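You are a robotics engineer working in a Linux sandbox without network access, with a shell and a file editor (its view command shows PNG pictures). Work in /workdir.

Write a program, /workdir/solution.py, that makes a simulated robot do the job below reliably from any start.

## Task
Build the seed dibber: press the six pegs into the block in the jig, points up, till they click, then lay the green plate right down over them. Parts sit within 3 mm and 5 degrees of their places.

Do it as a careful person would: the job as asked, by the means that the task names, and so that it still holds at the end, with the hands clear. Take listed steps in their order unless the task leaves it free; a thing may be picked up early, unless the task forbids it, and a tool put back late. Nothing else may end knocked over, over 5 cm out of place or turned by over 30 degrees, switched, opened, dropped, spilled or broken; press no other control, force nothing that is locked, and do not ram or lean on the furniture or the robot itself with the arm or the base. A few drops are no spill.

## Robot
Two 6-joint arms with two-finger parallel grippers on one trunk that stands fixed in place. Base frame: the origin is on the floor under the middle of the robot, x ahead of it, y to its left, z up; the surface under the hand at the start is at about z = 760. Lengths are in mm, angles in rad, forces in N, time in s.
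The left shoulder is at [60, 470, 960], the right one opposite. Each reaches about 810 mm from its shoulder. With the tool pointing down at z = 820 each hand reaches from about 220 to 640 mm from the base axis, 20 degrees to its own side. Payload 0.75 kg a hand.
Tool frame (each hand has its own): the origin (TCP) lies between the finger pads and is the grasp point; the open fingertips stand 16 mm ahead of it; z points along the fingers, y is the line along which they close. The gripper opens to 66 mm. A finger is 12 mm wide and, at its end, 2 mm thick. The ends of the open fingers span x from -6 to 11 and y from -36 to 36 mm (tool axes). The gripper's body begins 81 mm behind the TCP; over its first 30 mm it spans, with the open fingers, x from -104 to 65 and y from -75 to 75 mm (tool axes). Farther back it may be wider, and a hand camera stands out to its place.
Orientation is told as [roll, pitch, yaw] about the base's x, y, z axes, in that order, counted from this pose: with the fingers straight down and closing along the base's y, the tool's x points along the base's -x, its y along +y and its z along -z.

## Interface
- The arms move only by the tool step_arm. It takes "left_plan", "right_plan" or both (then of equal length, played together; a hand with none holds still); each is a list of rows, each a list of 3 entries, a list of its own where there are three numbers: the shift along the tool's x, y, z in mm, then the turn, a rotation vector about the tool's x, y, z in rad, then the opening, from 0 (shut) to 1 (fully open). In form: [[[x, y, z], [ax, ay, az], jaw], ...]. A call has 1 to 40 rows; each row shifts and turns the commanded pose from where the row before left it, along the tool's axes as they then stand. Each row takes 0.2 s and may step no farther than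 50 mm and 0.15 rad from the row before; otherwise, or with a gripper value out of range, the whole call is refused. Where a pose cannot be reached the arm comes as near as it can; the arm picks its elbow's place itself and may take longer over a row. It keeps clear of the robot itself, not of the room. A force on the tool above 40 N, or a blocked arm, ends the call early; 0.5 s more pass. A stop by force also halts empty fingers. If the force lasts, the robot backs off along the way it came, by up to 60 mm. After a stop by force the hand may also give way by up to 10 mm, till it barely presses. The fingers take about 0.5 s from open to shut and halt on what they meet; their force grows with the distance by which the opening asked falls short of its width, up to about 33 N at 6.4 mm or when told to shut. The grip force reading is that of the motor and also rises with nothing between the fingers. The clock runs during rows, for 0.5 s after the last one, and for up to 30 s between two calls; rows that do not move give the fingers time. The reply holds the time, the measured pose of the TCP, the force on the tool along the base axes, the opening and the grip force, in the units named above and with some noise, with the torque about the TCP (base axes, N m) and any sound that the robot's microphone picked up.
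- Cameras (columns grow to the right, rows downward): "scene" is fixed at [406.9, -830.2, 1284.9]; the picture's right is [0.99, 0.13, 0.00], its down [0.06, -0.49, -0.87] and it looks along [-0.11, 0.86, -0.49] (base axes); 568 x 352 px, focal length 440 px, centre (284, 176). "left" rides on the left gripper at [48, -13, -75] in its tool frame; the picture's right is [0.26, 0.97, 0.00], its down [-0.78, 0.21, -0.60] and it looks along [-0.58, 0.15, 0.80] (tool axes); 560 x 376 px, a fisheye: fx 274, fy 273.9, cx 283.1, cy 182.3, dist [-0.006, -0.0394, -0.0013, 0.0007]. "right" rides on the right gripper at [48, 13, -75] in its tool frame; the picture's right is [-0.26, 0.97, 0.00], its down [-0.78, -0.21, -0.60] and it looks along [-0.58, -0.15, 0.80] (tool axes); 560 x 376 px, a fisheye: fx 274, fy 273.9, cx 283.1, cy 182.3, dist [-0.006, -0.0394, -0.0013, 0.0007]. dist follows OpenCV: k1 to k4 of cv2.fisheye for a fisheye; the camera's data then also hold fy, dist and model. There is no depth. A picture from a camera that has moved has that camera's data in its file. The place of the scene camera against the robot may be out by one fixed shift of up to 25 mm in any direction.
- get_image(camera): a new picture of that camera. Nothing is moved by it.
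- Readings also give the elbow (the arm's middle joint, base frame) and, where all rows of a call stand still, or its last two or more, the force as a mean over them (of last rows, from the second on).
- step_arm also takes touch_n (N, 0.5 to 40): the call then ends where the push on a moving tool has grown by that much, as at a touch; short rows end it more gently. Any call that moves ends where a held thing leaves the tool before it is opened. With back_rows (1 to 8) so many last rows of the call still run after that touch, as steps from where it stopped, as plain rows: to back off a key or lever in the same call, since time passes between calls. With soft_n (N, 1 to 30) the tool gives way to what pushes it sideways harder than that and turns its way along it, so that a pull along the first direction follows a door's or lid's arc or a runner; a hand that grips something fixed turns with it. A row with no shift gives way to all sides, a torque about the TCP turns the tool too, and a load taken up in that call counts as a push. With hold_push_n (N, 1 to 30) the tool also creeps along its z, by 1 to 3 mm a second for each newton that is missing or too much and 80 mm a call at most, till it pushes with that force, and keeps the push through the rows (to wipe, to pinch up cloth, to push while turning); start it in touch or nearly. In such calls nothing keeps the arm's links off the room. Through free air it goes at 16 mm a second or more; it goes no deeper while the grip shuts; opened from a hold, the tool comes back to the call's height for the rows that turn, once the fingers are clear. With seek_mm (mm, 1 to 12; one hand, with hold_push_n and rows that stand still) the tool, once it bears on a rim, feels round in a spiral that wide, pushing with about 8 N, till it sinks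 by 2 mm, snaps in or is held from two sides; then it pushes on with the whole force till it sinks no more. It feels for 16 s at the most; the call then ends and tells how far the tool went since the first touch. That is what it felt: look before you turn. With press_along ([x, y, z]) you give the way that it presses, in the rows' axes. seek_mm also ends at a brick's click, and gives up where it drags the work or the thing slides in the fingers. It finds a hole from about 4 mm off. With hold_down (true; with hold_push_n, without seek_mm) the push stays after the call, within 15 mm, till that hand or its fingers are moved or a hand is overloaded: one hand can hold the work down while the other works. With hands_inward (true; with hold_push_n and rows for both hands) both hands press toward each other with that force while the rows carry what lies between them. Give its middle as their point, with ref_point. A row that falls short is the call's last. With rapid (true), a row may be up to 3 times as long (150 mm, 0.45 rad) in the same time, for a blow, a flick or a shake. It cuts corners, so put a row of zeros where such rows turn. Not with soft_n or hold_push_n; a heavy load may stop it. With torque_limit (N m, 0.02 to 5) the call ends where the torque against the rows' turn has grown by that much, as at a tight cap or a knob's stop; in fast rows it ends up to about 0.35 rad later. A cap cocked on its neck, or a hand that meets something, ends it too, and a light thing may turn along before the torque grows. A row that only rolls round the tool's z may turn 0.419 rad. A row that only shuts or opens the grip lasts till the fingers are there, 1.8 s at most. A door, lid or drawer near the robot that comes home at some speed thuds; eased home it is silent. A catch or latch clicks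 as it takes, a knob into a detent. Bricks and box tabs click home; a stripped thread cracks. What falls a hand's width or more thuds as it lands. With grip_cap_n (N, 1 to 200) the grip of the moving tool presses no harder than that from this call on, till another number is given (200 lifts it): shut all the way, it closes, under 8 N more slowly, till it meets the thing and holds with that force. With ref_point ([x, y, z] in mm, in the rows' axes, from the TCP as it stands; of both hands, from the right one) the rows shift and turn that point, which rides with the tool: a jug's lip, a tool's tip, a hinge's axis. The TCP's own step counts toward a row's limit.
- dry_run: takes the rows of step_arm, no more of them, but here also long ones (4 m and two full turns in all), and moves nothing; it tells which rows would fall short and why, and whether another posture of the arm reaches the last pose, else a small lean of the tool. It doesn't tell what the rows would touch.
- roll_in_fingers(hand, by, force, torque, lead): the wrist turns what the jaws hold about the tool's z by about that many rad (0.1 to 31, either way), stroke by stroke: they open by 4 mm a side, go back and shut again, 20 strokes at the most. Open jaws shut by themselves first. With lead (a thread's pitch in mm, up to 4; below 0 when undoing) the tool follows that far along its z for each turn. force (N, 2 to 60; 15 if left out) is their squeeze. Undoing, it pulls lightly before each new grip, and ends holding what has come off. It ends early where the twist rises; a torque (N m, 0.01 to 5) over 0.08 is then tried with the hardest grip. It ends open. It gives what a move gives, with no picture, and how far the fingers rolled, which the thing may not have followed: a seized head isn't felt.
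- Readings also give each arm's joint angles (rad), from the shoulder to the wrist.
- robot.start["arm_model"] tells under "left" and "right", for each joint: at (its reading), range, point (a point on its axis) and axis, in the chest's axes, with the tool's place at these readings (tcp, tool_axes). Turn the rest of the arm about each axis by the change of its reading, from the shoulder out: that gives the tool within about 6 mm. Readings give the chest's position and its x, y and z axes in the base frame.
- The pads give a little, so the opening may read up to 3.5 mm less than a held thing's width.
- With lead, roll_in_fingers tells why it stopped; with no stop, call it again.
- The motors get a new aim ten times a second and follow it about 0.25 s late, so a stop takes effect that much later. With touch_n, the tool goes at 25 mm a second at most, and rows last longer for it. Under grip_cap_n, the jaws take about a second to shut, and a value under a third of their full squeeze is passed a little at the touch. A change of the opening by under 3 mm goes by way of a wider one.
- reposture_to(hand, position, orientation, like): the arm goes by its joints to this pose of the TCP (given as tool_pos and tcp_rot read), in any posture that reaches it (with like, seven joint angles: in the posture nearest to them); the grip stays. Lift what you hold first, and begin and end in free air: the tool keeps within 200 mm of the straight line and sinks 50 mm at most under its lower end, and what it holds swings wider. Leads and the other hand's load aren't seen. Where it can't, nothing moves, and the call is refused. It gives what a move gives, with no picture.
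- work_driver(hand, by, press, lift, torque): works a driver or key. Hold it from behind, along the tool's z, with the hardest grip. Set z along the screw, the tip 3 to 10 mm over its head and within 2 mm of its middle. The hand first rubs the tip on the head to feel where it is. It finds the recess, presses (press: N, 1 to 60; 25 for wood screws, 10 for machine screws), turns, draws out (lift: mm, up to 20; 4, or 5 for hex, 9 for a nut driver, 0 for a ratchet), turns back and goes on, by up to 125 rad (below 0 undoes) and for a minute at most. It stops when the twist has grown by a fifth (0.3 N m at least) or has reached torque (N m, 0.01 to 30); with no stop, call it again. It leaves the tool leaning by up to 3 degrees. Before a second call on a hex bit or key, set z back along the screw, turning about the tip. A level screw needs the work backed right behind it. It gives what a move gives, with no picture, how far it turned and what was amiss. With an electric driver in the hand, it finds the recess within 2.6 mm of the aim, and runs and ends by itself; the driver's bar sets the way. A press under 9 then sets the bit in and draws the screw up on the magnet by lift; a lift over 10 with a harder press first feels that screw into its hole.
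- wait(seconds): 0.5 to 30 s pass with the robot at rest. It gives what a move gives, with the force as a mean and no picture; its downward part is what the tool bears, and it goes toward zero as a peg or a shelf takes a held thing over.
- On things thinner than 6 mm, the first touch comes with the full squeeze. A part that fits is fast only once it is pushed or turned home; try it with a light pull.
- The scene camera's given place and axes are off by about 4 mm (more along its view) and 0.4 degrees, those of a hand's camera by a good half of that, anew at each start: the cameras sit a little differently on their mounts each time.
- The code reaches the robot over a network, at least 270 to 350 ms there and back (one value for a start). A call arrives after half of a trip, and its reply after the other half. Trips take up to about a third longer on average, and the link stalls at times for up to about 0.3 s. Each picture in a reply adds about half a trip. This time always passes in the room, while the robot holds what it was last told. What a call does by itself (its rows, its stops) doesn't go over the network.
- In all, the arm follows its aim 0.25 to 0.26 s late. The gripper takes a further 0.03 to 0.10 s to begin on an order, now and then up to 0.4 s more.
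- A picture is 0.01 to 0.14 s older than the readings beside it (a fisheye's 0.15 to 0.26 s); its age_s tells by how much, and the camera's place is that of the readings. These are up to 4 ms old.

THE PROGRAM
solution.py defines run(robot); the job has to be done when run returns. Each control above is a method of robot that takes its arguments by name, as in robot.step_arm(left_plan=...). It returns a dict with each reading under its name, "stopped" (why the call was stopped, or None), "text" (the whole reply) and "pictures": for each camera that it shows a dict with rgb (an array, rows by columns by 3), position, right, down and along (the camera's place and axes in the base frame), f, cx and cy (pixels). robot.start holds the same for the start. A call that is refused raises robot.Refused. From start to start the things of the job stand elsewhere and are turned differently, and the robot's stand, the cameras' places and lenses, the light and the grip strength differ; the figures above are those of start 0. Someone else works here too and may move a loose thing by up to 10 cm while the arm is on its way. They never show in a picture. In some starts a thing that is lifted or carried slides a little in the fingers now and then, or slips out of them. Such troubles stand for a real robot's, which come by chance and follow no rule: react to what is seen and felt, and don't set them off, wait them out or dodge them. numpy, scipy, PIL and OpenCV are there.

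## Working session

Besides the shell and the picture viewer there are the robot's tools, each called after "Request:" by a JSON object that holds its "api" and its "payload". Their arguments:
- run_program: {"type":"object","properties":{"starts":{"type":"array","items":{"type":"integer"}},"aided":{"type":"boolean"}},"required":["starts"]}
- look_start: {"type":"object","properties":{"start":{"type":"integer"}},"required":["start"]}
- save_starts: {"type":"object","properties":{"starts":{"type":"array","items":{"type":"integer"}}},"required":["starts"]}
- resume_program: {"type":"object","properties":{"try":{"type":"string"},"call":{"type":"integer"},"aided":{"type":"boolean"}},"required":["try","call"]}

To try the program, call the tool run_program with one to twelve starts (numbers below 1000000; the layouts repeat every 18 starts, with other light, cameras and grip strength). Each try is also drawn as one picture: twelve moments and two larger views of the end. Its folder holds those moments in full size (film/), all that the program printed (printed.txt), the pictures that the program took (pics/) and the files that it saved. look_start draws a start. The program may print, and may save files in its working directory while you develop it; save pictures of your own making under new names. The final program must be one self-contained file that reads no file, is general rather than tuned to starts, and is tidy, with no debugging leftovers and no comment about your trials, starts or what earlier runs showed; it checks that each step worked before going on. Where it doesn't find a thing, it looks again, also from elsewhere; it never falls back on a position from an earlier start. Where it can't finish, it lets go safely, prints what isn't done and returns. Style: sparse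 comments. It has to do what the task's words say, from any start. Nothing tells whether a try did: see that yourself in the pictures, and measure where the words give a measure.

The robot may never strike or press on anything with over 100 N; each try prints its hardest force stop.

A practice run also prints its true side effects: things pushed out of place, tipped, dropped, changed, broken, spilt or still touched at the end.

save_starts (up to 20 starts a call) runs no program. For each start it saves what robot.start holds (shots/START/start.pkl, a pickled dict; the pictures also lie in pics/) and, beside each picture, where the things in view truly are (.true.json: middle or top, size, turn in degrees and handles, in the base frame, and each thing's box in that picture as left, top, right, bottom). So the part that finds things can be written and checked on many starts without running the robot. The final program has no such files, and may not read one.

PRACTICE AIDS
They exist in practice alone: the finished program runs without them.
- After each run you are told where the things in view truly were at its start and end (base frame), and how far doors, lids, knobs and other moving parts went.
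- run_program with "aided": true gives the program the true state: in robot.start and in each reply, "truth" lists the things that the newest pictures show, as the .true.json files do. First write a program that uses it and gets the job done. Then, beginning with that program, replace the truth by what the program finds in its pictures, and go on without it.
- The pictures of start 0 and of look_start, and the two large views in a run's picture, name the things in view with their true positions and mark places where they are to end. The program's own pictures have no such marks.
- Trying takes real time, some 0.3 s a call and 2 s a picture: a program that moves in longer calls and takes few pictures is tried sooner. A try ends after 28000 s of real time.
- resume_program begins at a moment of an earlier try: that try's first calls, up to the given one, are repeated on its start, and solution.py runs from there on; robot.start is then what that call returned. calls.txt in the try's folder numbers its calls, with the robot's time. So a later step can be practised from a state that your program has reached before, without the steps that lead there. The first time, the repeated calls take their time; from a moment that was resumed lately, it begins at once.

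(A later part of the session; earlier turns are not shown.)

```bash
cd /workdir/dev; cat geo.py calib.py
```

```text
import contextlib
import copy
import functools
import itertools
import math
import re

import cv2
import numpy as np
from scipy import ndimage
from scipy.optimize import least_squares
from scipy.spatial.transform import Rotation

X, Y, Z = np.eye(3)
DOWN = np.diag([-1.0, 1.0, -1.0])


def rot(v):
    return cv2.Rodrigues(np.asarray(v, float))[0]


def rotvec(R):
    return Rotation.from_matrix(R).as_rotvec()


def unit(v):
    return v / np.linalg.norm(v, axis=-1, keepdims=True)


def norm(v):
    return np.linalg.norm(v, axis=-1)


def wrap(a, period=2 * math.pi):
    return (a + period / 2) % period - period / 2


def pose(p=(0, 0, 0), R=np.eye(3)):
    T = np.eye(4)
    T[:3, :3], T[:3, 3] = R, p
    return T


def inv(T):
    return pose(-T[:3, :3].T @ T[:3, 3], T[:3, :3].T)


def apply(T, pts):
    return np.asarray(pts, float) @ T[:3, :3].T + T[:3, 3]


UPPER, FORE, HAND, BEND = 305.85, 300.0, 199.74, 0.19596
LINK_TO_TOOL = np.array([[0.0, 0, 1], [0, 1, 0], [-1, 0, 0]])


def chain(shoulder, q):
    R0 = rot(Z * q[0])
    elbow = shoulder + R0 @ [math.sin(q[1] + BEND), 0, math.cos(q[1] + BEND)] * UPPER
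    R2 = R0 @ rot(Y * (q[1] + q[2] - math.pi / 2))
    wrist = elbow + R2[:, 0] * FORE
    R4 = R2 @ rot(X * q[3]) @ rot(Y * q[4])
    T = pose(wrist + R4[:, 0] * HAND, R4 @ rot(X * q[5]) @ LINK_TO_TOOL)
    axes = np.array([Z, R0[:, 1], R0[:, 1], R2[:, 0], R4[:, 1], R4[:, 0]])
    points = np.array([shoulder, shoulder, elbow, wrist, wrist, wrist])
    return T, axes, points


def fk(shoulder, q):
    return chain(shoulder, q)[0]


def jacobian(shoulder, q):
    T, axes, points = chain(shoulder, q)
    return np.hstack([np.cross(axes, T[:3, 3] - points), axes]).T


def ik(shoulder, T):
    """Joint angles for one or many tool poses; the elbow comes out straight where a pose is too far."""
    shape, T = T.shape[:-2], T.reshape(-1, 4, 4)
    w = T[:, :3, 3] - HAND * T[:, :3, 2] - shoulder
    d, waist = norm(w), np.arctan2(w[:, 1], w[:, 0])
    knee = np.arccos(np.clip((d * d - UPPER ** 2 - FORE ** 2) / (2 * UPPER * FORE), -1, 1))
    upper = np.arccos(w[:, 2] / d) - np.arctan2(FORE * np.sin(knee), UPPER + FORE * np.cos(knee))
    fore = Rotation.from_euler("ZY", np.c_[waist, upper + knee - math.pi / 2]).as_matrix()
    M = fore.swapaxes(1, 2) @ T[:, :3, :3] @ LINK_TO_TOOL.T
    return np.c_[waist, upper - BEND, knee + BEND, np.arctan2(M[:, 1, 0], -M[:, 2, 0]),
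                 np.arccos(np.clip(M[:, 0, 0], -1, 1)), np.arctan2(M[:, 0, 1], M[:, 0, 2])].reshape(shape + (6,))


def hand_parts(opening):
    """Both ends of each part as (z, x from, x to, y from, y to) in tool axes; the hand is mirrored in y."""
    h = opening / 2
    body = [(-50, -75, -26, 33, h, h + 30), (-72, -110, -28, 30, 0, 80), (-62, -104, 32, 71, 0, 38),
            (-80, -131, -110, -54, 0, 28), (-110, -240, -45, 45, 0, 40)]
    finger = [(16, -1.5, 8.3, h, h + 2.5), (-50, -26, 33, h, h + 27)]
    return np.array([finger] + [[(b[0], *b[2:]), b[1:]] for b in body], float)


def slices(part):
    return np.linspace(*part, int((part[0, 0] - part[1, 0]) / 10) + 2)


@functools.cache
def hand_points(opening):
    return np.array([(x, sign * y, z) for part in hand_parts(opening) for z, x0, x1, *ys in slices(part)
                     for x in (x0, (x0 + x1) / 2, x1) for y in ys for sign in (-1, 1)])


def hand_distance(pts, opening):
    x, y, z, squares = pts[..., 0], abs(pts[..., 1]), pts[..., 2], []
    for a, b in hand_parts(opening):
        u = np.clip((z - a[0]) / (b[0] - a[0]), 0, 1)
        level, x0, x1, y0, y1 = (m + (n - m) * u for m, n in zip(a, b))
        squares.append((z - level) ** 2 + (x - np.clip(x, x0, x1)) ** 2 + (y - np.clip(y, y0, y1)) ** 2)
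    return np.sqrt(np.min(squares, 0))


def read_pose(reply, side):
    return pose(reply[side + "_tool_pos"], Rotation.from_euler("xyz", reply[side + "_tcp_rot"]).as_matrix() @ DOWN)


class Lens:
    def __init__(self, pic):
        self.f = np.array([pic["f"], pic.get("fy", pic["f"])])
        self.c = np.array([pic["cx"], pic["cy"]])
        self.k = pic.get("dist")
        self.angles = np.linspace(0, 1.4, 1401)
        self.radii = self.radius(self.angles)

    def radius(self, t):
        if self.k is None:
            return np.tan(t)
        s = t * t
        return t * (1 + s * (self.k[0] + s * (self.k[1] + s * (self.k[2] + s * self.k[3]))))

    def project(self, P):
        r = np.hypot(P[..., 0], P[..., 1]) + 1e-9
        t = np.minimum(np.arctan2(r, P[..., 2]), 1.4)
        return P[..., :2] * (self.radius(t) / r)[..., None] * self.f + self.c

    def rays(self, px):
        m = (np.asarray(px, float) - self.c) / self.f
        r = norm(m) + 1e-9
        t = np.interp(r, self.radii, self.angles)
        return np.concatenate([m * (np.sin(t) / r)[..., None], np.cos(t)[..., None]], -1)


def cam_pose(pic):
    R = np.array([pic["right"], pic["down"], pic["along"]], float).T
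    return pose(pic["position"], Rotation.from_matrix(R).as_matrix())


TABLE = 760.0
SIDES = ("left", "right")
MOUNT = {"left": pose([47.7, -12.65, -75.05], rot([-0.5436, -0.4189, 1.2652])),
         "right": pose([47.7, 12.65, -75.05], rot([-0.448, -0.5828, 1.7602]))}
FINGER_EDGES = np.array([[(-1.4, -0.17, 16), (-12.0, 2.7, -14)], [(8.28, -0.17, 16), (-1.4, -0.17, 16)],
                         [(14.38, 14.63, -14), (8.28, 1.96, 16)]])
FINGER_GREY = np.array([35.2, 33, 30.9])
OPEN, AJAR = 66.0, 28.0


class Board:
    """A flat part with two rows of three holes."""

    def __init__(self, name, index, size, top, pitch, bore):
        self.name, self.size, self.top, self.bore = name, np.array(size, float), TABLE + top, bore
        self.holes = np.array([[i * pitch[0], j * pitch[1] / 2, 0] for i in (-1, 0, 1) for j in (-1, 1)], float)
        self.slot = slice(3 * index, 3 * index + 3)

    def coloured(self, c):
        r, g, b = np.moveaxis(c, -1, 0)
        if self is BLOCK:
            return (r > 110) & (b < 0.8 * r) & (g > 0.6 * r) & (b < 0.87 * g)
        if self is PLATE:
            return (g > 1.2 * r + 5) & (g > 1.15 * b)
        return (g > 45) & (r < 1.17 * g) & (r > 0.75 * g) & (abs(b - g) < 0.22 * g)


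BLOCK = Board("block", 0, (128, 64, 30), 30, (40, 36), 5.4)
RACK = Board("rack", 1, (126, 84, 26), 26, (42, 42), 6.3)
PLATE = Board("plate", 2, (120, 59, 10), 28, (40, 36), 8.25)
BOARDS = (BLOCK, RACK)


def sample(img, px):
    px = np.asarray(px, np.float32)
    flat = px.reshape(-1, px.shape[-2], 2)
    return cv2.remap(img, flat[..., 0], flat[..., 1], cv2.INTER_LINEAR).reshape(px.shape[:-1] + img.shape[2:])


def circle(n):
    t = np.arange(n) * 2 * math.pi / n
    return np.c_[np.cos(t), np.sin(t), np.zeros(n)]


def edge_offsets(profiles, steps):
    slope = np.gradient(profiles, axis=1)
    near = abs(steps - steps[slope.argmax(1), None]) < 2.6
    weight = np.maximum(slope - 0.4 * slope.max(1, keepdims=True), 0) * near + 1e-9
    return weight @ steps / weight.sum(1)


def rigid_fit(a, b):
    p, q = (a - a.mean(0))[:, :2], (b - b.mean(0))[:, :2]
    R = rot(Z * math.atan2((p[:, 0] * q[:, 1] - p[:, 1] * q[:, 0]).sum(), (p * q).sum()))
    return pose(b.mean(0) - R @ a.mean(0), R)


def heading(T):
    return math.atan2(T[1, 0], T[0, 0])


def derivative(f, x, step=1e-3):
    y = f(x)
    return y, np.array([f(x + d) - y for d in np.eye(len(x)) * step]).T / step


def finger_area(lens, shape, mount, opening):
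    area = np.zeros(shape[:2], np.uint8)
    for sign, ends in itertools.product((-1, 1), itertools.pairwise(slices(hand_parts(opening)[0]))):
        corners = [(x, sign * y, z) for z, *span in ends for x in span[:2] for y in span[2:]]
        cv2.fillConvexPoly(area, cv2.convexHull(lens.project(apply(inv(mount), corners)).astype(np.int32)), 1)
    return area


def colour_gains(side, pic):
    """Factors that undo a camera's colour cast and brightness, going by the grey of its open fingers."""
    img = cv2.blur(pic["rgb"].astype(np.float32), (3, 3))
    area = finger_area(Lens(pic), img.shape, MOUNT[side], OPEN) & (img.max(2) < 110)
    grey = img[(cv2.erode(area, np.ones((7, 7))) > 0) & (img[..., 1] > 15)].mean(0)
    return FINGER_GREY / grey * (grey[1] / FINGER_GREY[1]) ** 0.3


class View:
    def __init__(self, side, pic, q, opening, gains):
        self.side, self.q, self.opening, self.white = side, q, opening, 248 * gains
        self.img = (pic["rgb"] * gains).astype(np.float32)
        self.smooth = cv2.GaussianBlur(self.img, (0, 0), 0.8)
        self.linear = 255 * (self.img / 255) ** 2.2
        self.lens = Lens(pic)
        self.cam = cam_pose(pic)
        self.tool = None
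        self.marks, self.finger_marks, self.cache = [], None, {}

    def pixels(self, pts):
        return self.lens.project(apply(inv(self.cam), pts))

    def on_plane(self, px, height):
        d = self.lens.rays(px) @ self.cam[:3, :3].T
        return self.cam[:3, 3] + d * ((height - self.cam[2, 3]) / np.minimum(d[..., 2:], -1e-3))

    def edges(self, guide, px, out, reach):
        """Where guide rises most on the line through each pixel, made exact by the colours on both sides."""
        steps, near = np.arange(-reach, reach + 0.1, 0.25), np.arange(-2.5, 2.6, 0.25)
        slope = np.gradient(sample(guide, px[:, None] + out[:, None] * steps[:, None]), axis=1)
        rough = px + out * steps[(slope * (1 - 0.4 * abs(steps) / reach)).argmax(1), None]
        colours = sample(self.linear, rough[:, None] + out[:, None] * near[:, None])
        change = colours[:, -1:] - colours[:, :1]
        return rough + out * edge_offsets((colours * change).sum(2), near)[:, None]

    def spots(self, board):
        """Pixels of the round dark spots that are ringed by the board's colour."""
        if "spots" not in self.cache:
            self.cache["spots"] = found = []
            g = self.smooth[..., 1]
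            for size, level in ((17, 0.55), (55, 0.55), (55, 0.33)):
                dark = g < level * cv2.morphologyEx(g, cv2.MORPH_CLOSE, np.ones((size, size), np.uint8))
                for c in cv2.findContours(dark.astype(np.uint8), cv2.RETR_LIST, cv2.CHAIN_APPROX_NONE)[0]:
                    area = cv2.contourArea(c)
                    if not 12 < area < 3000 or len(c) < 8:
                        continue
                    mid, axes, turn = cv2.fitEllipse(c)
                    oval = abs(area - math.pi * axes[0] * axes[1] / 4) < 0.1 * area and axes[0] > 0.35 * axes[1]
                    if oval and all(norm(p - mid) > 4 for p, _ in found):
                        ring = circle(24) * [axes[0] * 0.55 + 2, axes[1] * 0.55 + 2, 0] @ rot(-Z * math.radians(turn))
                        found.append((np.array(mid), np.median(sample(self.smooth, ring[:, :2] + mid), 0)))
        return np.array([p for p, colour in self.cache["spots"] if board.coloured(colour)]).reshape(-1, 2)

    def hole(self, board, centre):
        """The exact middle of a hole near centre and its apparent scale, or None if its rim isn't seen clearly."""
        img, ring, radius = self.linear[..., 1], circle(32), board.bore
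        steps = np.arange(-3.5, 3.6, 0.25)
        for _ in range(4):
            px = self.pixels(centre + radius * ring)
            along = np.roll(px, -1, 0) - np.roll(px, 1, 0)
            out = unit(np.c_[-along[:, 1], along[:, 0]] + 1e-9)
            profiles = sample(img, px[:, None] + out[:, None] * steps[:, None])
            bright = profiles[:, 14:].max(1)
            clear = bright - profiles[:, 2] > 0.3 * np.median(bright)
            if clear.sum() < 28:
                return None
            edge = self.on_plane(px + out * edge_offsets(profiles, steps)[:, None], board.top)
            A, b = (ring + Z)[clear], norm(edge - centre)[clear]
            x = np.linalg.lstsq(A, b, rcond=None)[0]
            centre, radius = centre + x * [1, 1, 0], x[2]
            if abs(radius - board.bore) > 2:
                return None
        return np.r_[centre, radius / (0.99 * board.bore)] if np.std(A @ x - b) < 0.35 else None

    def holes(self, board, slack):
        guesses = self.on_plane(self.spots(board), board.top)
        found = [self.hole(board, c) for c in guesses if norm(c - self.cam[:3, 3]) < 480]
        return np.array([c for c in found if c is not None and abs(c[3] - 1) < slack]).reshape(-1, 4)

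    def rescale(self, board):
        """Sets the camera's height so that the board's holes come out at their true size."""
        scales = self.holes(board, 0.2)[:, 3]
        if len(scales) > 2:
            self.cam[2, 3] = board.top + (self.cam[2, 3] - board.top) / np.median(scales)

    def face_score(self, board, T, holes):
        """How well the colour round the given holes fills the board's face at T."""
        colour = np.median(sample(self.smooth, self.pixels(holes[:, None] + circle(8) * (board.bore + 2))), (0, 1))
        face = np.array([[u, v, 0] for u in np.linspace(-0.45, 0.45, 13) for v in np.linspace(-0.42, 0.42, 7)])
        face = face * board.size
        face = face[norm(face[:, None] - board.holes).min(1) > board.bore + 3]
        seen = sample(self.smooth, self.pixels(apply(T, face)))
        like = board.coloured(seen) & (abs(np.log((seen[:, 1] + 1) / colour[1])) < 0.3)
        return like.mean() - 2 * (~like & (seen[:, 2] > 1.15 * colour[2])).mean()

    def find_board(self, board, holes, tolerance):
        fits = {}
        for i, j in itertools.combinations(range(len(holes)), 2):
            for a, b in itertools.permutations(range(6), 2):
                if a < 3 and abs(norm(holes[i] - holes[j]) - norm(board.holes[a] - board.holes[b])) < 2 * tolerance:
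                    gaps = norm(apply(rigid_fit(board.holes[[a, b]], holes[[i, j]]), board.holes)[:, None] - holes)
                    match = np.where(gaps.min(1) < tolerance, gaps.argmin(1), -1)
                    hit = match >= 0
                    if hit.sum() >= 3 and tuple(match) not in fits and tuple(match[::-1]) not in fits:
                        T = rigid_fit(board.holes[hit], holes[match[hit]])
                        face = self.face_score(board, T, holes[match[hit]])
                        fits[tuple(match)] = (0.2 * hit.sum() + face, T)
        ranked = sorted(fits.values(), key=lambda f: -f[0])
        if ranked and ranked[0][0] > 1.25 and (len(ranked) == 1 or ranked[0][0] > ranked[1][0] + 0.25):
            return ranked[0][1]
        return None


class Calibration:
    """Joint errors, camera mounts and board places, estimated together from holes and fingertips in the pictures."""

    ARM_SPREAD = np.r_[15, 15, 15, 40, 30, 50, 0.1, 2, 4, 15, 12, 4, [8] * 12, 2.5, 2.5, 3, 4, 4, 4, 2]
    PLAY = np.array([0.8, 0.8, 1.2, 2.0, 2.0, 3.0])

    def __init__(self, shoulders):
        self.shoulders = shoulders
        n = len(self.ARM_SPREAD)
        self.slots = {side: slice(6 + i * n, 6 + (i + 1) * n) for i, side in enumerate(SIDES)}
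        self.x, self.prior = np.zeros(6 + 2 * n), np.zeros(6 + 2 * n)
        self.cov = np.diag(np.r_[[50] * 6, self.ARM_SPREAD, self.ARM_SPREAD] ** 2)
        self.posterior, self.known, self.pending, self.settled = self.cov, set(), [], False
        self.play = {side: np.zeros(6) for side in SIDES}

    def place(self, board, x=None):
        p = (self.x if x is None else x)[board.slot]
        return pose([p[0], p[1], board.top], rot(Z * p[2] / 50))

    def errors(self, side, q, x):
        p = x[self.slots[side]]
        _, upper, bend, roll, pitch, _ = q.T
        sin_fore, cos_fore, sin_pitch = np.sin(upper + bend), np.cos(upper + bend), np.sin(pitch)
        wrist = 0.55 * (sin_fore * np.cos(pitch) * np.cos(roll) + cos_fore * sin_pitch)
        elbow = 3.1 * sin_fore + wrist
        load = np.array([0 * wrist, elbow + 5.4 * np.sin(upper + BEND) - 7, elbow - 3,
                         -0.55 * sin_fore * sin_pitch * np.sin(roll), wrist, 0 * wrist]).T
        return (p[:6] + p[6:12] * load + p[12:18] * np.sin(q) + p[18:24] * np.cos(q)) / 1000

    def shoulder(self, side, x):
        return self.shoulders[side] + Z * x[self.slots[side]][30]

    def tool(self, side, q, x=None, play=None):
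        x, play = self.x if x is None else x, self.play[side] if play is None else play
        return fk(self.shoulder(side, x), q + self.errors(side, q, x) + play / 1000)

    def mount(self, side, x=None):
        p = (self.x if x is None else x)[self.slots[side]]
        return MOUNT[side] @ pose(p[24:27], rot(p[27:30] / 1000))

    def joints(self, side, T):
        """Motor angles that truly put the tool at T."""
        q = want = ik(self.shoulder(side, self.x), T) - self.play[side] / 1000
        for _ in range(3):
            q = want - self.errors(side, q, self.x)
        return q

    def residuals(self, view, x, play):
        mount = self.mount(view.side, x)
        out = [np.zeros(0)]
        if view.marks:
            places = {board: self.place(board, x) for board in {m[0] for m in view.marks}}
            pts = [apply(places[board], board.holes[i]) for board, i, _ in view.marks]
            cam = self.tool(view.side, view.q, x, play) @ mount
            out.append((view.lens.project(apply(inv(cam), pts)) - [m[2] for m in view.marks]).ravel() / 0.15)
        if view.finger_marks:
            pts, px, normals = view.finger_marks
            out.append(((view.lens.project(apply(inv(mount), pts)) - px) * normals).sum(1) / 1.2)
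        return np.concatenate(out)

    def solve(self, views, rounds):
        x, plays, prior_info = self.x.copy(), [np.zeros(6) for _ in views], np.linalg.inv(self.cov)
        for k in range(rounds):
            H, g, steps = prior_info.copy(), prior_info @ (self.prior - x), []
            for view, play in zip(views, plays):
                used = np.r_[0:6, self.slots[view.side]]

                def misfit(d):
                    moved = x.copy()
                    moved[used] += d[6:]
                    return self.residuals(view, moved, play + d[:6])
                r, J = derivative(misfit, np.zeros(6 + len(used)))
                weight = 1 / np.sqrt(1 + (r / 2) ** 2) if k > 1 else np.ones(len(r))
                r, P, J = r * weight, J[:, :6] * weight[:, None], J[:, 6:] * weight[:, None]
                r = r - P @ play
                W = np.linalg.inv(np.eye(len(r)) + P * self.PLAY ** 2 @ P.T)
                H[np.ix_(used, used)] += J.T @ W @ J
                g[used] -= J.T @ W @ r
                steps.append((used, r, J, (P * self.PLAY ** 2).T @ W))
            dx = np.linalg.solve(H, g)
            x = x + dx
            plays = [-gain @ (r + J @ dx[used]) for used, r, J, gain in steps]
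        return x, np.linalg.inv(H), plays

    def locate(self, view, play=None):
        view.tool = self.tool(view.side, view.q, play=play)
        view.cam = view.tool @ self.mount(view.side)

    def loosen(self, board, spread, T=None):
        if T is not None:
            self.x[board.slot] = self.prior[board.slot] = T[0, 3], T[1, 3], heading(T) * 50
        self.cov[board.slot, board.slot] += np.eye(3) * spread ** 2

    def mark_fingers(self, view):
        pts, along = [], []
        for sign in (-1, 1):
            for (a, b), n in zip(FINGER_EDGES, (8, 4, 8)):
                for u in np.linspace(0, 1, n + 4)[2:-2]:
                    pts.append((a + (b - a) * u + Y * view.opening / 2) * [1, sign, 1])
                    along.append(unit(b - a) * [sign, 1, sign])
        pts, to_cam = np.array(pts), inv(self.mount(view.side))
        px = view.lens.project(apply(to_cam, pts))
        t = unit(view.lens.project(apply(to_cam, pts + along)) - px)
        out = np.c_[-t[:, 1], t[:, 0]]
        reach = 4 if any(v.side == view.side for v in self.pending) else 15
        steps = np.arange(-reach, reach + 0.1, 0.25)
        profiles = sample(view.img.max(2), px[:, None] + out[:, None] * steps[:, None])
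        offset = edge_offsets(profiles, steps)
        edge = px + out * offset[:, None]
        inner, outer = (sample(view.smooth, edge + out * d) for d in (-3, 3))
        clear = (inner.max(1) < 72) & (np.ptp(inner, axis=1) < 16) & (outer.max(1) > inner.max(1) + 70)
        clear &= abs(offset) < reach - 1.5
        if clear.sum() > 10:
            view.finger_marks = pts[clear], edge[clear], out[clear]

    def doubt(self, side, q, board):
        """How far (mm) the board may be from where that hand's camera expects it."""
        def seen(x):
            return apply(inv(self.tool(side, q, x) @ self.mount(side, x)), self.place(board, x)[:3, 3])
        J = derivative(seen, self.x)[1]
        return math.sqrt(np.trace(J @ self.posterior @ J.T))

    def mark_holes(self, view, board):
        self.locate(view)
        doubt = self.doubt(view.side, view.q, board)
        if doubt > 5 and not self.settled:
            view.rescale(board)
        holes = view.holes(board, 0.08)[:, :3]
        if not len(holes):
            return
        tolerance = 2.5 if self.settled else 5.0

        def pairs(T):
            gaps = norm(apply(T, board.holes)[:, None] - holes)
            return [(board, i, view.pixels(holes[gaps[i].argmin()])) for i in range(6) if gaps[i].min() < tolerance]
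        old = self.place(board)
        marks = pairs(old) if doubt < 5 else []
        T = view.find_board(board, holes, tolerance) if len(marks) < len(holes) else None
        if T is not None and len(pairs(T)) > len(marks):
            if T[:3, 0] @ old[:3, 0] < 0:
                T = T @ pose(R=rot(Z * math.pi))
            if board not in self.known or norm(T[:3, 3] - old[:3, 3]) > 8 + 4 * doubt:
                for v in self.pending:
                    v.marks = [m for m in v.marks if m[0] is not board]
                self.loosen(board, 50, T)
                self.known.add(board)
            marks = pairs(T)
        view.marks += marks

    def add(self, view):
        for board in BOARDS:
            self.mark_holes(view, board)
        if not self.settled:
            self.mark_fingers(view)
        elif not view.marks:
            return
        self.pending.append(view)
        self.x, cov, plays = self.solve(self.pending, 4)
        for v, play in zip(self.pending, plays):
            self.locate(v, play)
        self.posterior, self.play[view.side] = cov, plays[-1]
        if self.settled:
            self.settle()

    def settle(self):
        self.prior, self.cov, self.pending, self.settled = self.x.copy(), self.posterior, [], True
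```

```bash
cd /workdir/dev; cat arm.py bench.py plan.py devtools.py
```

```text
class Setback(Exception):
    pass


def attitude(azimuth, lean=0.0):
    """Tool axes with the camera facing along azimuth and the fingers leaning that way."""
    return rot(Z * azimuth) @ rot(-Y * lean) @ DOWN


def raised(T, height):
    return pose(Z * height) @ T


class Arm:
    FRICTION = np.array([2.3, 20, 5, 2.5, 3, 3]) / 1000
    STIFFNESS = np.array([100, 250, 250, 28, 50, 10]) * 1000

    def __init__(self, robot, side, cal):
        self.robot, self.side, self.cal, self.shoulder = robot, side, cal, cal.shoulders[side]
        self.reply, self.clicks, self.gains = robot.start, 0, colour_gains(side, robot.start["pictures"][side])
        self.held, self.plate, self.load, self.source = None, None, np.zeros((0, 3)), None
        T = cam_pose(robot.start["pictures"][side]) @ inv(MOUNT[side])
        self.bias = self.reply[side + "_tool_pos"] - T[:3, 3]
        self.q, self.jaw = ik(self.shoulder, T), OPEN
        self.command, self.way = self.q.copy(), np.zeros(6)
        self.lag = np.c_[np.zeros(6), self.FRICTION]
        self.lag_cov = np.array([np.diag([f + 0.002, 0.3 * f]) ** 2 for f in self.FRICTION])

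    @property
    def tool(self):
        return self.cal.tool(self.side, self.q)

    @property
    def opening(self):
        return self.reply[self.side + "_grip_width"]

    @property
    def lead(self):
        return self.lag[:, 0] + self.way * self.lag[:, 1]

    @property
    def body(self):
        return np.vstack([hand_points(max(self.jaw, AJAR)), self.load])

    def view(self, pic=None):
        pic = pic or self.robot.get_image(camera=self.side)["pictures"][self.side]
        self.q = ik(self.shoulder, cam_pose(pic) @ inv(MOUNT[self.side]))
        view = View(self.side, pic, self.q, OPEN if self.opening > OPEN - 1 else self.opening, self.gains)
        self.cal.locate(view)
        return view

    def play(self, commands, still=1):
        """Sends motor commands as rows; False if the robot broke off."""
        poses = [fk(self.shoulder, q) for q in [self.command] + list(commands)]
        rows = []
        for a, b in zip(poses, poses[1:]):
            step = inv(a) @ b
            turn = rotvec(step[:3, :3])
            n = int(max(norm(step[:3, 3]) / 49, norm(turn) / 0.148)) + 1
            rows += [(rot(-turn * i / n) @ step[:3, 3] / n, turn / n) for i in range(n)]
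        rows += [(np.zeros(3), np.zeros(3))] * still
        rows = [[shift.tolist(), turn.tolist(), self.jaw / OPEN] for shift, turn in rows]
        self.command = commands[-1] if len(commands) else self.command
        for i in range(0, len(rows), 40):
            self.reply = self.robot.step_arm(**{self.side + "_plan": rows[i:i + 40]})
            self.q = ik(self.shoulder, pose(-self.bias) @ read_pose(self.reply, self.side))
            self.clicks += bool(re.search(r"heard:.*(snap|click)", self.reply["text"]))
            if self.reply["stopped"] or "out of reach" in self.reply["text"]:
                self.command, self.way = self.q.copy(), np.zeros(6)
                self.lag_cov[:, 0, 0] += self.FRICTION ** 2
                return False
        return True

    def follow(self, path):
        """Takes the motors along a path, leading each by what its friction holds back."""
        commands, turned_at, start = [], self.q.copy(), self.q
        for before, q in zip([self.q] + path, path):
            way = np.where(abs(q - before) > 1e-4, np.sign(q - before), self.way)
            turned_at, self.way = np.where(way != self.way, before, turned_at), way
            commands.append(q + self.lead)
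        if not self.play(commands):
            raise Setback("the %s arm was stopped: %s" % (self.side, self.reply["stopped"] or "out of reach"))
        for j in range(6):
            self.lag_cov[j, 0, 0] += 1e-5 * norm(self.q - start)
            if (self.q[j] - turned_at[j]) * self.way[j] > 0.006:
                h = np.array([1, self.way[j]])
                gain = self.lag_cov[j] @ h / (h @ self.lag_cov[j] @ h + 0.0015 ** 2)
                self.lag[j] += gain * (self.command[j] - self.q[j] - h @ self.lag[j])
                self.lag_cov[j] -= np.outer(gain, h @ self.lag_cov[j])

    def line(self, start, goal, step):
        turn = rotvec(start[:3, :3].T @ goal[:3, :3])
        n = int(max(norm(goal[:3, 3] - start[:3, 3]) / step, norm(turn) / 0.1)) + 1
        return list(self.cal.joints(self.side, np.array([
            pose(start[:3, 3] * (1 - u) + goal[:3, 3] * u, start[:3, :3] @ rot(turn * u))
            for u in np.arange(1, n + 1) / n])))

    def move(self, goal, step=12):
        self.follow(self.line(self.tool, goal, step))

    def approach(self, goal, tolerance, tries=3):
        """Comes slowly down to goal, and anew with a better aim while it ends too far to one side."""
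        aim = goal
        for _ in range(tries):
            over = raised(aim, 11)
            self.follow(self.line(self.tool, over, 9) + self.line(over, aim, 2))
            miss = self.tool[:3, 3] - goal[:3, 3]
            explained = self.cal.tool(self.side, self.command - self.lead)
            LOG("approach", miss, self.tool[:3, 3] - explained[:3, 3])
            if norm(miss * [1, 1, 0.4]) < tolerance:
                break
            aim = pose(0.5 * (explained[:3, 3] - self.tool[:3, 3])) @ goal

    def press(self, T, forces):
        """Bears straight down at T, by the give of each joint, with one force after the other till a click."""
        clicks, trim, self.way = self.clicks, np.zeros(6), np.eye(6)[1]
        for force in forces:
            height = self.tool[2, 3] - T[2, 3]
            if self.clicks > clicks or height < -6:
                break
            trim += 0.5 * np.clip(self.cal.joints(self.side, raised(T, height)) - self.q, -0.03, 0.03)
            q = self.cal.joints(self.side, raised(T, min(height, 0)))
            goal = q + self.lead + trim - force * jacobian(self.shoulder, q)[2] / self.STIFFNESS
            done = self.play(list(np.linspace(self.command, goal, 4)[1:]), 2)
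            LOG("press", force, self.tool[:3, 3] - T[:3, 3], (self.q - q) * 1000, trim * 1000, self.reply.get(self.side + "_mean force"), self.clicks, self.opening)
            if not done:
                break

    def relax(self):
        self.way = np.zeros(6)
        self.play(list(np.linspace(self.command, self.q + self.lag[:, 0], 3)[1:]), 0)

    def grip(self, opening):
        self.jaw = opening
        self.play([], 2)
        if opening:
            self.held, self.plate, self.load = None, None, np.zeros((0, 3))

    def hold(self, peg):
        self.held, self.load = peg, peg.at(np.array([-5, PEG_LENGTH]))

    def depth_in(self, board):
        return board.top - apply(self.tool, self.held.foot)[2]

    def strain(self, T):
        """A cost for holding the tool at T that is infinite beyond the joints' ranges."""
        _, upper, bend, roll, pitch, twist = np.moveaxis(self.cal.joints(self.side, T), -1, 0)
        room = np.array([3 * (1.18 - upper), bend - BEND - 0.3, 2 - abs(roll), pitch - 0.35, 2 * (2.14 - pitch),
                         2 * (2.9 - abs(twist))])
        cost = 2 * (np.maximum(1 - room / 0.3, 0) ** 2).sum(0) + 0.7 * roll ** 2 + 0.08 * twist ** 2
        return np.where(room.min(0) > 0, cost, np.inf)

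    def bearing(self, point):
        return math.atan2(*(point - self.shoulder)[1::-1])

    def inward(self, point):
        return unit((self.shoulder - point) * [1, 1, 0])

    def within_reach(self, T, strain=np.inf):
        options = np.array([pose(self.inward(T[:3, 3]) * d) @ T for d in range(0, 400, 4)])
        costs = self.strain(options)
        if not np.isfinite(costs).any():
            raise Setback("a pose is out of reach")
        return options[(costs < costs.min() + strain).argmax()]

    def swing(self, goal):
        """Goes by the joints, without dipping below the lower end of the way."""
        self.cal.play[self.side] = np.zeros(6)
        end, body = self.cal.joints(self.side, goal), self.body
        floor = min(apply(T, body)[:, 2].min() for T in (self.tool, goal))
        n = int(max(norm(goal[:3, 3] - self.tool[:3, 3]) / 32, abs(end - self.q).max() / 0.135)) + 2
        path = []
        for u in np.r_[np.arange(1, n) / (n - 0.7), 1]:
            q = self.q + (end - self.q) * u
            T = self.cal.tool(self.side, q)
            T = raised(T, max(0, floor - apply(T, body)[:, 2].min()))
            path.append(self.cal.joints(self.side, T) if np.isfinite(self.strain(T)) else q)
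        self.follow(path)


SAFE_HEIGHT = TABLE + 84
JIG, REST = np.array([146.0, 82, 18]), np.array([100.0, 44, 18])
STAND_FRONT, STAND_TOP = 200.0, 856.0


def box_distance(pts, T, size):
    p = apply(inv(T), pts)
    out = np.concatenate([abs(p[..., :2]) - size[:2] / 2, p[..., 2:]], -1)
    return norm(np.maximum(out, 0)) + np.minimum(out.max(-1), 0)


class Bench:
    """What is known of the things on the table, and the ways to look at them."""

    def __init__(self, robot):
        start = robot.start
        chest = np.round(start["chest position"])
        self.cal = Calibration({s: chest + start["arm_model"][s]["point"][1] for s in SIDES})
        self.left, self.right = self.arms = [Arm(robot, side, self.cal) for side in SIDES]
        self.pegs, self.lost, self.plate, self.rest = [], [], None, None
        self.parked, self.filled, self.clicked = set(), set(), set()
        for arm in (self.right, self.left):
            self.cal.add(arm.view(start["pictures"][arm.side]))

    @property
    def boxes(self):
        boxes = [(self.cal.place(b), b.size) for b in BOARDS] + [(raised(self.cal.place(BLOCK), -12), JIG)]
        return boxes + [(T, size) for T, size in ((self.rest, REST), (self.plate, PLATE.size)) if T is not None]

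    def middle(self, board):
        return self.cal.place(board)[:3, 3]

    def seat(self, board, i):
        return Peg(apply(self.cal.place(board), board.holes[i] - Z * TENON))

    def clearance(self, tools, opening=AJAR, boxes=None):
        """How far the hand stays from the table and the boards at each of these poses."""
        hand = hand_points(opening) @ tools[:, :3, :3].swapaxes(1, 2) + tools[:, None, :3, 3]
        gaps, low = hand[..., 2] - TABLE, hand[..., 2] < BLOCK.top + 6
        gaps[low] = np.min([gaps[low]] + [box_distance(hand[low], T, size) for T, size in boxes or self.boxes], 0)
        gaps = np.minimum(gaps, np.maximum(hand[..., 0] - STAND_FRONT, hand[..., 2] - STAND_TOP))
        # The far side of the table holds other things, which aren't mapped.
        astray = (hand[..., 0] > self.middle(BLOCK)[0] + 100) & (hand[..., 2] < SAFE_HEIGHT)
        return np.where(astray, np.minimum(gaps, 0), gaps).min(1)

    def above(self, arm, T):
        return raised(T, max(0, SAFE_HEIGHT - apply(T, arm.body)[:, 2].min()))

    def rise(self, arm):
        goal = self.above(arm, arm.tool)
        height = goal[2, 3] - arm.tool[2, 3]
        if height > 4:
            clear = raised(arm.tool, min(height, 16))
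            arm.follow(arm.line(arm.tool, clear, 5.5) + arm.line(clear, arm.within_reach(goal), 15))

    def park(self, arm):
        if arm not in self.parked:
            self.rise(arm)
            arm.swing(pose(arm.shoulder + [270, 40 * np.sign(arm.shoulder[1]), 30], attitude(0)))
            self.parked.add(arm)

    def travel(self, arm, goal, opening=0):
        self.park(self.left if arm is self.right else self.right)
        self.parked.discard(arm)
        self.rise(arm)
        arm.jaw = opening
        arm.swing(arm.within_reach(self.above(arm, goal)))

    def snap(self, arm):
        view = arm.view()
        self.cal.add(view)
        return view

    def look(self, arm, target, turn, lean, distance):
        R, eye = attitude(arm.bearing(target) + turn, lean), MOUNT[arm.side][:3, 3]
        sight = unit(np.array([-0.36, -eye[1] / 120, 0.93]))
        goal = self.above(arm, pose(target - R @ (eye + distance * sight), R))
        self.travel(arm, arm.within_reach(goal, 0.5), OPEN)
        return self.snap(arm)

    def scan(self, near):
        """Views of the table, beginning with the parts next to that point."""
        spots = np.array([(x, y, TABLE) for x in (320, 470) for y in range(-480, 400, 160)])
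        spots = [np.r_[near[:2], TABLE]] + sorted(spots, key=lambda spot: norm(spot - near))
        for spot, (turn, lean) in itertools.product(spots, ((0.9, 0), (-0.7, 0.1))):
            yield self.look(self.left if spot[1] > 0 else self.right, spot, turn, lean, 240)

    def survey(self):
        for board, hand in ((BLOCK, self.right.tool), (RACK, self.left.tool)):
            views = self.scan(hand[:3, 3] + 70 * X)
            if board not in self.cal.known and not any(board in self.cal.known for _ in views):
                raise Setback("the %s was not found" % board.name)
        for board, *how in ((RACK, 1.9, -0.2, 230), (RACK, 0.8, 0, 220), (RACK, 0, 0.45, 230), (BLOCK, 0, 0.3, 260),
                            (RACK, -0.8, -0.1, 220), (RACK, -1.9, 0.1, 220)):
            self.look(self.left, self.middle(board), *how)
        for board, *how in ((BLOCK, -1.5, 0, 190), (BLOCK, -0.3, -0.35, 190), (BLOCK, 0, 0.45, 200),
                            (RACK, 0, 0.3, 240), (RACK, 0.9, 0.1, 240), (BLOCK, 2.0, 0, 190)):
            self.look(self.right, self.middle(board), *how)
        views = self.cal.pending
        self.cal.settle()
        self.note_pegs(views)
        plates = [T for T in map(find_plate, views) if T is not None]
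        self.plate = plates[-1] if plates else None

    def at_rest(self, peg):
        """The seen peg put exactly on what bears it."""
        if 20 < peg.tilt < 70:
            return peg
        upright, middle = peg.tilt <= 20, peg.at(22)
        axis = Z if upright else unit(peg.axis * [1, 1, 0])
        levels = [TABLE] + [T[2, 3] for T, size in self.boxes if box_distance(middle * [1, 1, 0], T, size) < 0]
        if upright and len(levels) > 1:
            levels.append(RACK.top - TENON)
        heights = np.array(levels) + (22 if upright else PEG_RADIUS)
        height = heights[abs(heights - middle[2]).argmin()]
        return Peg(np.r_[middle[:2], height] - 22 * axis, axis) if abs(height - middle[2]) < 4 else peg

    @property
    def missing(self):
        return 6 - len(self.pegs) - len(self.filled)

    def note_pegs(self, views):
        known = self.pegs + [self.seat(BLOCK, i).moved(pose(Z * h)) for i in self.filled for h in (0, 5)]
        for peg in sorted(find_pegs(views, self.boxes, known), key=lambda p: -p.support)[:self.missing]:
            LOG("found", peg.foot, peg.axis * 10, peg.support, peg.share)
            gaps = [norm(peg.foot - self.seat(BLOCK, i).at(2)) for i in range(6)]
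            if min(gaps) < 6:
                self.filled.add(int(np.argmin(gaps)))
            else:
                self.pegs.append(self.at_rest(peg))

    def lose(self, peg):
        self.pegs.remove(peg)
        self.lost.append(peg.foot)

    def search_pegs(self, limit=None):
        views = []
        near, self.lost = np.mean(self.lost or [self.middle(RACK)], 0), []
        for view in itertools.islice(self.scan(near), limit):
            views.append(view)
            if len(views) % 2 == 0:
                self.pegs = [p for p in self.pegs if not all(absent(v, p, self.boxes) for v in views[-2:])]
                self.note_pegs(views[-6:])
                if not self.missing:
                    return

    def search_plate(self):
        near = self.middle(BLOCK) - 200 * Y if self.plate is None else self.plate[:3, 3]
        for view in self.scan(near):
            T = find_plate(view)
            if T is not None:
                self.plate = T
                return
        raise Setback("the plate was not found")


LEANS = np.radians(np.r_[-120:-60:10, -60:61:5, 70:121:10])
SPINS, OFFSETS = np.array(list(itertools.product(np.radians(range(0, 360, 15)), (0, -7, 7)))).T
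GRIPS = np.array([[pose(Z * GRIP_HEIGHT, attitude(spin, lean)) @ pose(Y * offset - GRIP_POINT)
                   for spin, offset in zip(SPINS, OFFSETS)] for lean in LEANS])
DETOUR, HOPELESS = 7.0, 200.0


def crowding(gap):
    return (np.maximum(9 - gap, 0) / 4) ** 2 + 8 * np.maximum(2 - gap, 0)


def detour_cost(peg):
    return DETOUR * (1 if peg.upright else 2.5)


class Station:
    """A place of a peg, with the cost of holding it there for each arm, lean and spin."""

    def __init__(self, bench, peg, neighbours, slide):
        tools = peg.frame() @ GRIPS @ pose(-slide)
        lifted = raised(tools, SAFE_HEIGHT - peg.foot[2])
        self.base = np.array([np.maximum(arm.strain(tools), arm.strain(lifted)) for arm in bench.arms])
        self.base[:, tools[..., 2, 2] > -0.5] = np.inf
        # Only a lying peg may be taken off centre: it rolls to the middle as the fingers shut.
        self.base[..., OFFSETS != 0] += np.inf if peg.upright else 8
        usable = np.isfinite(self.base).any(0)
        R, p = tools[usable][:, :3, :3], tools[usable][:, None, :3, 3]
        gap, slant = bench.clearance(tools[usable]), np.arccos(np.minimum(-R[:, 2, 2], 1))
        self.base[:, usable] += np.where(gap < -0.5, np.inf, 0.3 * np.maximum(5 - gap, 0) ** 2) + 5 * slant ** 2
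        self.base += bench.variety * np.random.random(self.base.shape)
        self.hindrance = {}
        for other in neighbours:
            if other is not peg and norm(other.foot - peg.foot) < 200:
                cost = crowding((hand_distance((other.at(STATIONS) - p) @ R, AJAR) - STATION_RADII).min(1))
                if cost.any():
                    self.hindrance[other] = np.zeros(usable.shape)
                    self.hindrance[other][usable] = cost
        self.memo = {}

    def costs(self, present):
        return self.base + sum(cost for other, cost in self.hindrance.items() if other in present)

    def by_lean(self, present):
        key = present.intersection(self.hindrance)
        if key not in self.memo:
            self.memo[key] = self.costs(key).min(2)
        return self.memo[key]

    def grip(self, present, arm, lean):
        return GRIPS[lean, self.costs(present)[arm, lean].argmin()]


class Planner:
    """Chooses which peg goes where next, so that all the rest can still be reached."""

    def __init__(self, bench, held=None):
        self.bench = bench
        slide = held.at(GRIP_HEIGHT) - GRIP_POINT if held else np.zeros(3)
        self.seats = [bench.seat(BLOCK, i) for i in range(6)]
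        self.free = [seat for i, seat in enumerate(self.seats) if i not in bench.filled]
        self.present = frozenset(bench.pegs + [self.seats[i] for i in bench.filled])
        self.station = functools.cache(lambda peg: Station(bench, peg, bench.pegs + self.seats, slide))
        self.best = functools.cache(self.search)

    def search(self, present):
        options = []
        for peg, seat in itertools.product(self.bench.pegs, self.free):
            if peg in present and seat not in present:
                rest = present - {peg}
                take, put = self.station(peg).by_lean(rest), self.station(seat).by_lean(rest)
                cost = min((take + put).min(), take.min() + detour_cost(peg) + put.min(), HOPELESS)
                options.append((cost + 0.98 * self.best(rest | {seat})[0], peg, seat))
        return min(options, key=lambda o: o[0], default=(0, None, None))

    def spare_places(self, present, lying):
        """Free holes of the rack and free spots of the table, as (peg, hole or None)."""
        bench = self.bench
        others = np.array([Z * 1e4] + [p.at(h) for p in present for h in (5, 25, 45)]) * [1, 1, 0] + Z * TABLE
        holes = [(bench.seat(RACK, i), (RACK, i)) for i in range(6)]
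        places = [(seat, hole) for seat, hole in holes if norm((others - seat.foot)[:, :2]).min() > 25]
        spots = np.array([(bench.middle(BLOCK)[0] + x, y, TABLE) for x in range(-125, 40, 20) for y in range(-260, 261, 20)])
        room = np.min([norm(spots[:, None] - others).min(1) - 10] + [box_distance(spots, *b) for b in bench.boxes], 0)
        far = np.max([norm(spots - arm.shoulder) for arm in bench.arms], 0)
        spots = spots[np.argsort(np.maximum(far, 580) + 8 * np.maximum(38 - room, 0) - 0.2 * room)[:4]]
        places += [(Peg(spot), None) for spot in spots]
        return places + [(Peg(spots[0] + Z * PEG_RADIUS - 26 * axis, axis), None) for axis in circle(12) if lying]

    def detour(self, take, present, lying):
        """The best place to put a peg down for a new grip, given what each grip costs where it is."""
        onward = np.min([self.station(seat).by_lean(present) for seat in self.free], 0)
        options, onward = [], [onward]
        for place, hole in self.spare_places(present, lying):
            there = self.station(place).by_lean(present)
            rest = min((there + (onward[0] if place.upright else onward)).min(), 40)
            options.append(((take + there).min() + rest + (hole is None), place, hole))
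            onward.append(there + rest + DETOUR)
        return min(options, key=lambda o: o[0])

    def choose(self, take, place, present):
        both = take + self.station(place).by_lean(present)
        if not np.isfinite(both).any():
            raise Setback("a peg is out of reach")
        return np.unravel_index(both.argmin(), both.shape)

    def next_move(self):
        """The arm, the peg, its grip, and the place, its hole and the grip there."""
        _, peg, place = self.best(self.present)
        rest, hole = self.present - {peg}, (BLOCK, self.seats.index(place))
        take, put = self.station(peg).by_lean(rest), self.station(place).by_lean(rest)
        if not np.isfinite(take).any():
            self.bench.lose(peg)
            raise Setback("a peg lies where the fingers can't take it")
        direct = (take + put).min()
        if direct > take.min() + detour_cost(peg) + put.min():
            cost, *spare = self.detour(take, rest, not peg.upright)
            if cost + DETOUR / 2 < direct:
                place, hole = spare
        arm, lean = self.choose(take, place, rest)
        LOG("plan", round(self.best(self.present)[0], 1), SIDES[arm], peg.foot, round(peg.tilt), "->", place.foot, hole and (hole[0].name, hole[1]), "lean", np.degrees(LEANS[lean]).round(), "direct", direct.round(1), take[arm, lean].round(1), self.station(place).by_lean(rest)[arm, lean].round(1))
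        return (self.bench.arms[arm], peg, self.station(peg).grip(rest, arm, lean),
                (place, hole, self.station(place).grip(rest, arm, lean)))

    def place_for_held(self, arm):
        take = np.full((2, len(LEANS)), np.inf)
        take[self.bench.arms.index(arm), (GRIPS[:, 0, 2, :3] @ arm.held.axis).argmax()] = 0
        _, place, hole = self.detour(take, self.present, True)
        return place, hole, self.station(place).grip(self.present, *self.choose(take, place, self.present))

    def grip_in_block(self, i):
        station, rest = self.station(self.seats[i]), self.present - {self.seats[i]}
        arm, lean = self.choose(0, self.seats[i], rest)
        return self.bench.arms[arm], station.grip(rest, arm, lean)

import pickle,sys
np.set_printoptions(precision=1,suppress=True,linewidth=200)
_S=dict(t=0,n=0,k=0)
def LOG(*a): print('%d/%.0f'%(_S['n'],_S['t']),*a,file=_S['f'],flush=True)
def said(r): return [l for l in r['text'].split('\n') if not l.startswith(('left_','right_','chest','time','right joints','left joints'))]
def CHECKPOINT(J):
    pk=lambda p: p and (p.foot,p.axis)
    pickle.dump(dict(x=J.cal.x,cov=J.cal.cov,play=J.cal.play,arms=[{k:(pk(v) if k=='held' else v) for k,v in a.__dict__.items() if k not in('robot','cal')} for a in J.arms],pegs=[pk(p) for p in J.pegs],parked=[a in J.parked for a in J.arms],rest={k:v for k,v in J.__dict__.items() if k not in('robot','cal','arms','left','right','pegs','parked')}),open('c%d.pkl'%_S['n'],'wb'))
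    LOG('--- checkpoint',sorted(J.filled),sorted(J.clicked))
class Spy:
    def __init__(s,r): s.r=r; s.start=r.start; s.Refused=r.Refused
    def step_arm(s,**k):
        tamper(k); r=s.r.step_arm(**k); _S['n']+=1; _S['t']=r['time']
        if said(r): LOG('said',said(r))
        return r
    def get_image(s,**k):
        r=s.r.get_image(**k); _S['n']+=1
        if 'heard' in r.get('text',''): LOG('img said',r['text'])
        return r
_run=run
_print=print
def print(*a,**k):
    if 'file' not in k: _print('%d/%.0f >>>'%(_S['n'],_S['t']),*a,file=_S['f'],flush=True)
    _print(*a,**k)
def load(robot,run_dir,n):
    d=pickle.load(open('/workdir/runs/%s/c%d.pkl'%(run_dir,n),'rb')); robot.start=pickle.load(open('/workdir/shots/0/start.pkl','rb')); J=Job(robot); cal=J.cal
    cal.x=d['x'];cal.prior=cal.x.copy();cal.posterior=cal.cov=d['cov'];cal.settled=True;cal.known=set(BOARDS);cal.play=d['play']; _S['n']=n
    for a,s in zip(J.arms,d['arms']): a.__dict__.update(s); a.held=a.held and Peg(*a.held)
    J.pegs=[Peg(*p) for p in d['pegs']]; J.parked={a for a,p in zip(J.arms,d['parked']) if p}; J.__dict__.update(d['rest'])
    return J
def run(robot):
    _S['f']=open('log.txt','w'); robot=Spy(robot)
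    if RESUME: resumed(load(robot,*RESUME))
    else: _run(robot)
def resumed(J):
    J.__dict__.setdefault('rest',None); prepare(J); J.build()
    for arm in sorted(J.arms, key=lambda a: a in J.parked): J.withdraw(arm)
    print("done" if J.done else "Not done: " + "; ".join(J.undone()))
def prepare(J): pass
def tamper(k): pass
RESUME=None
```

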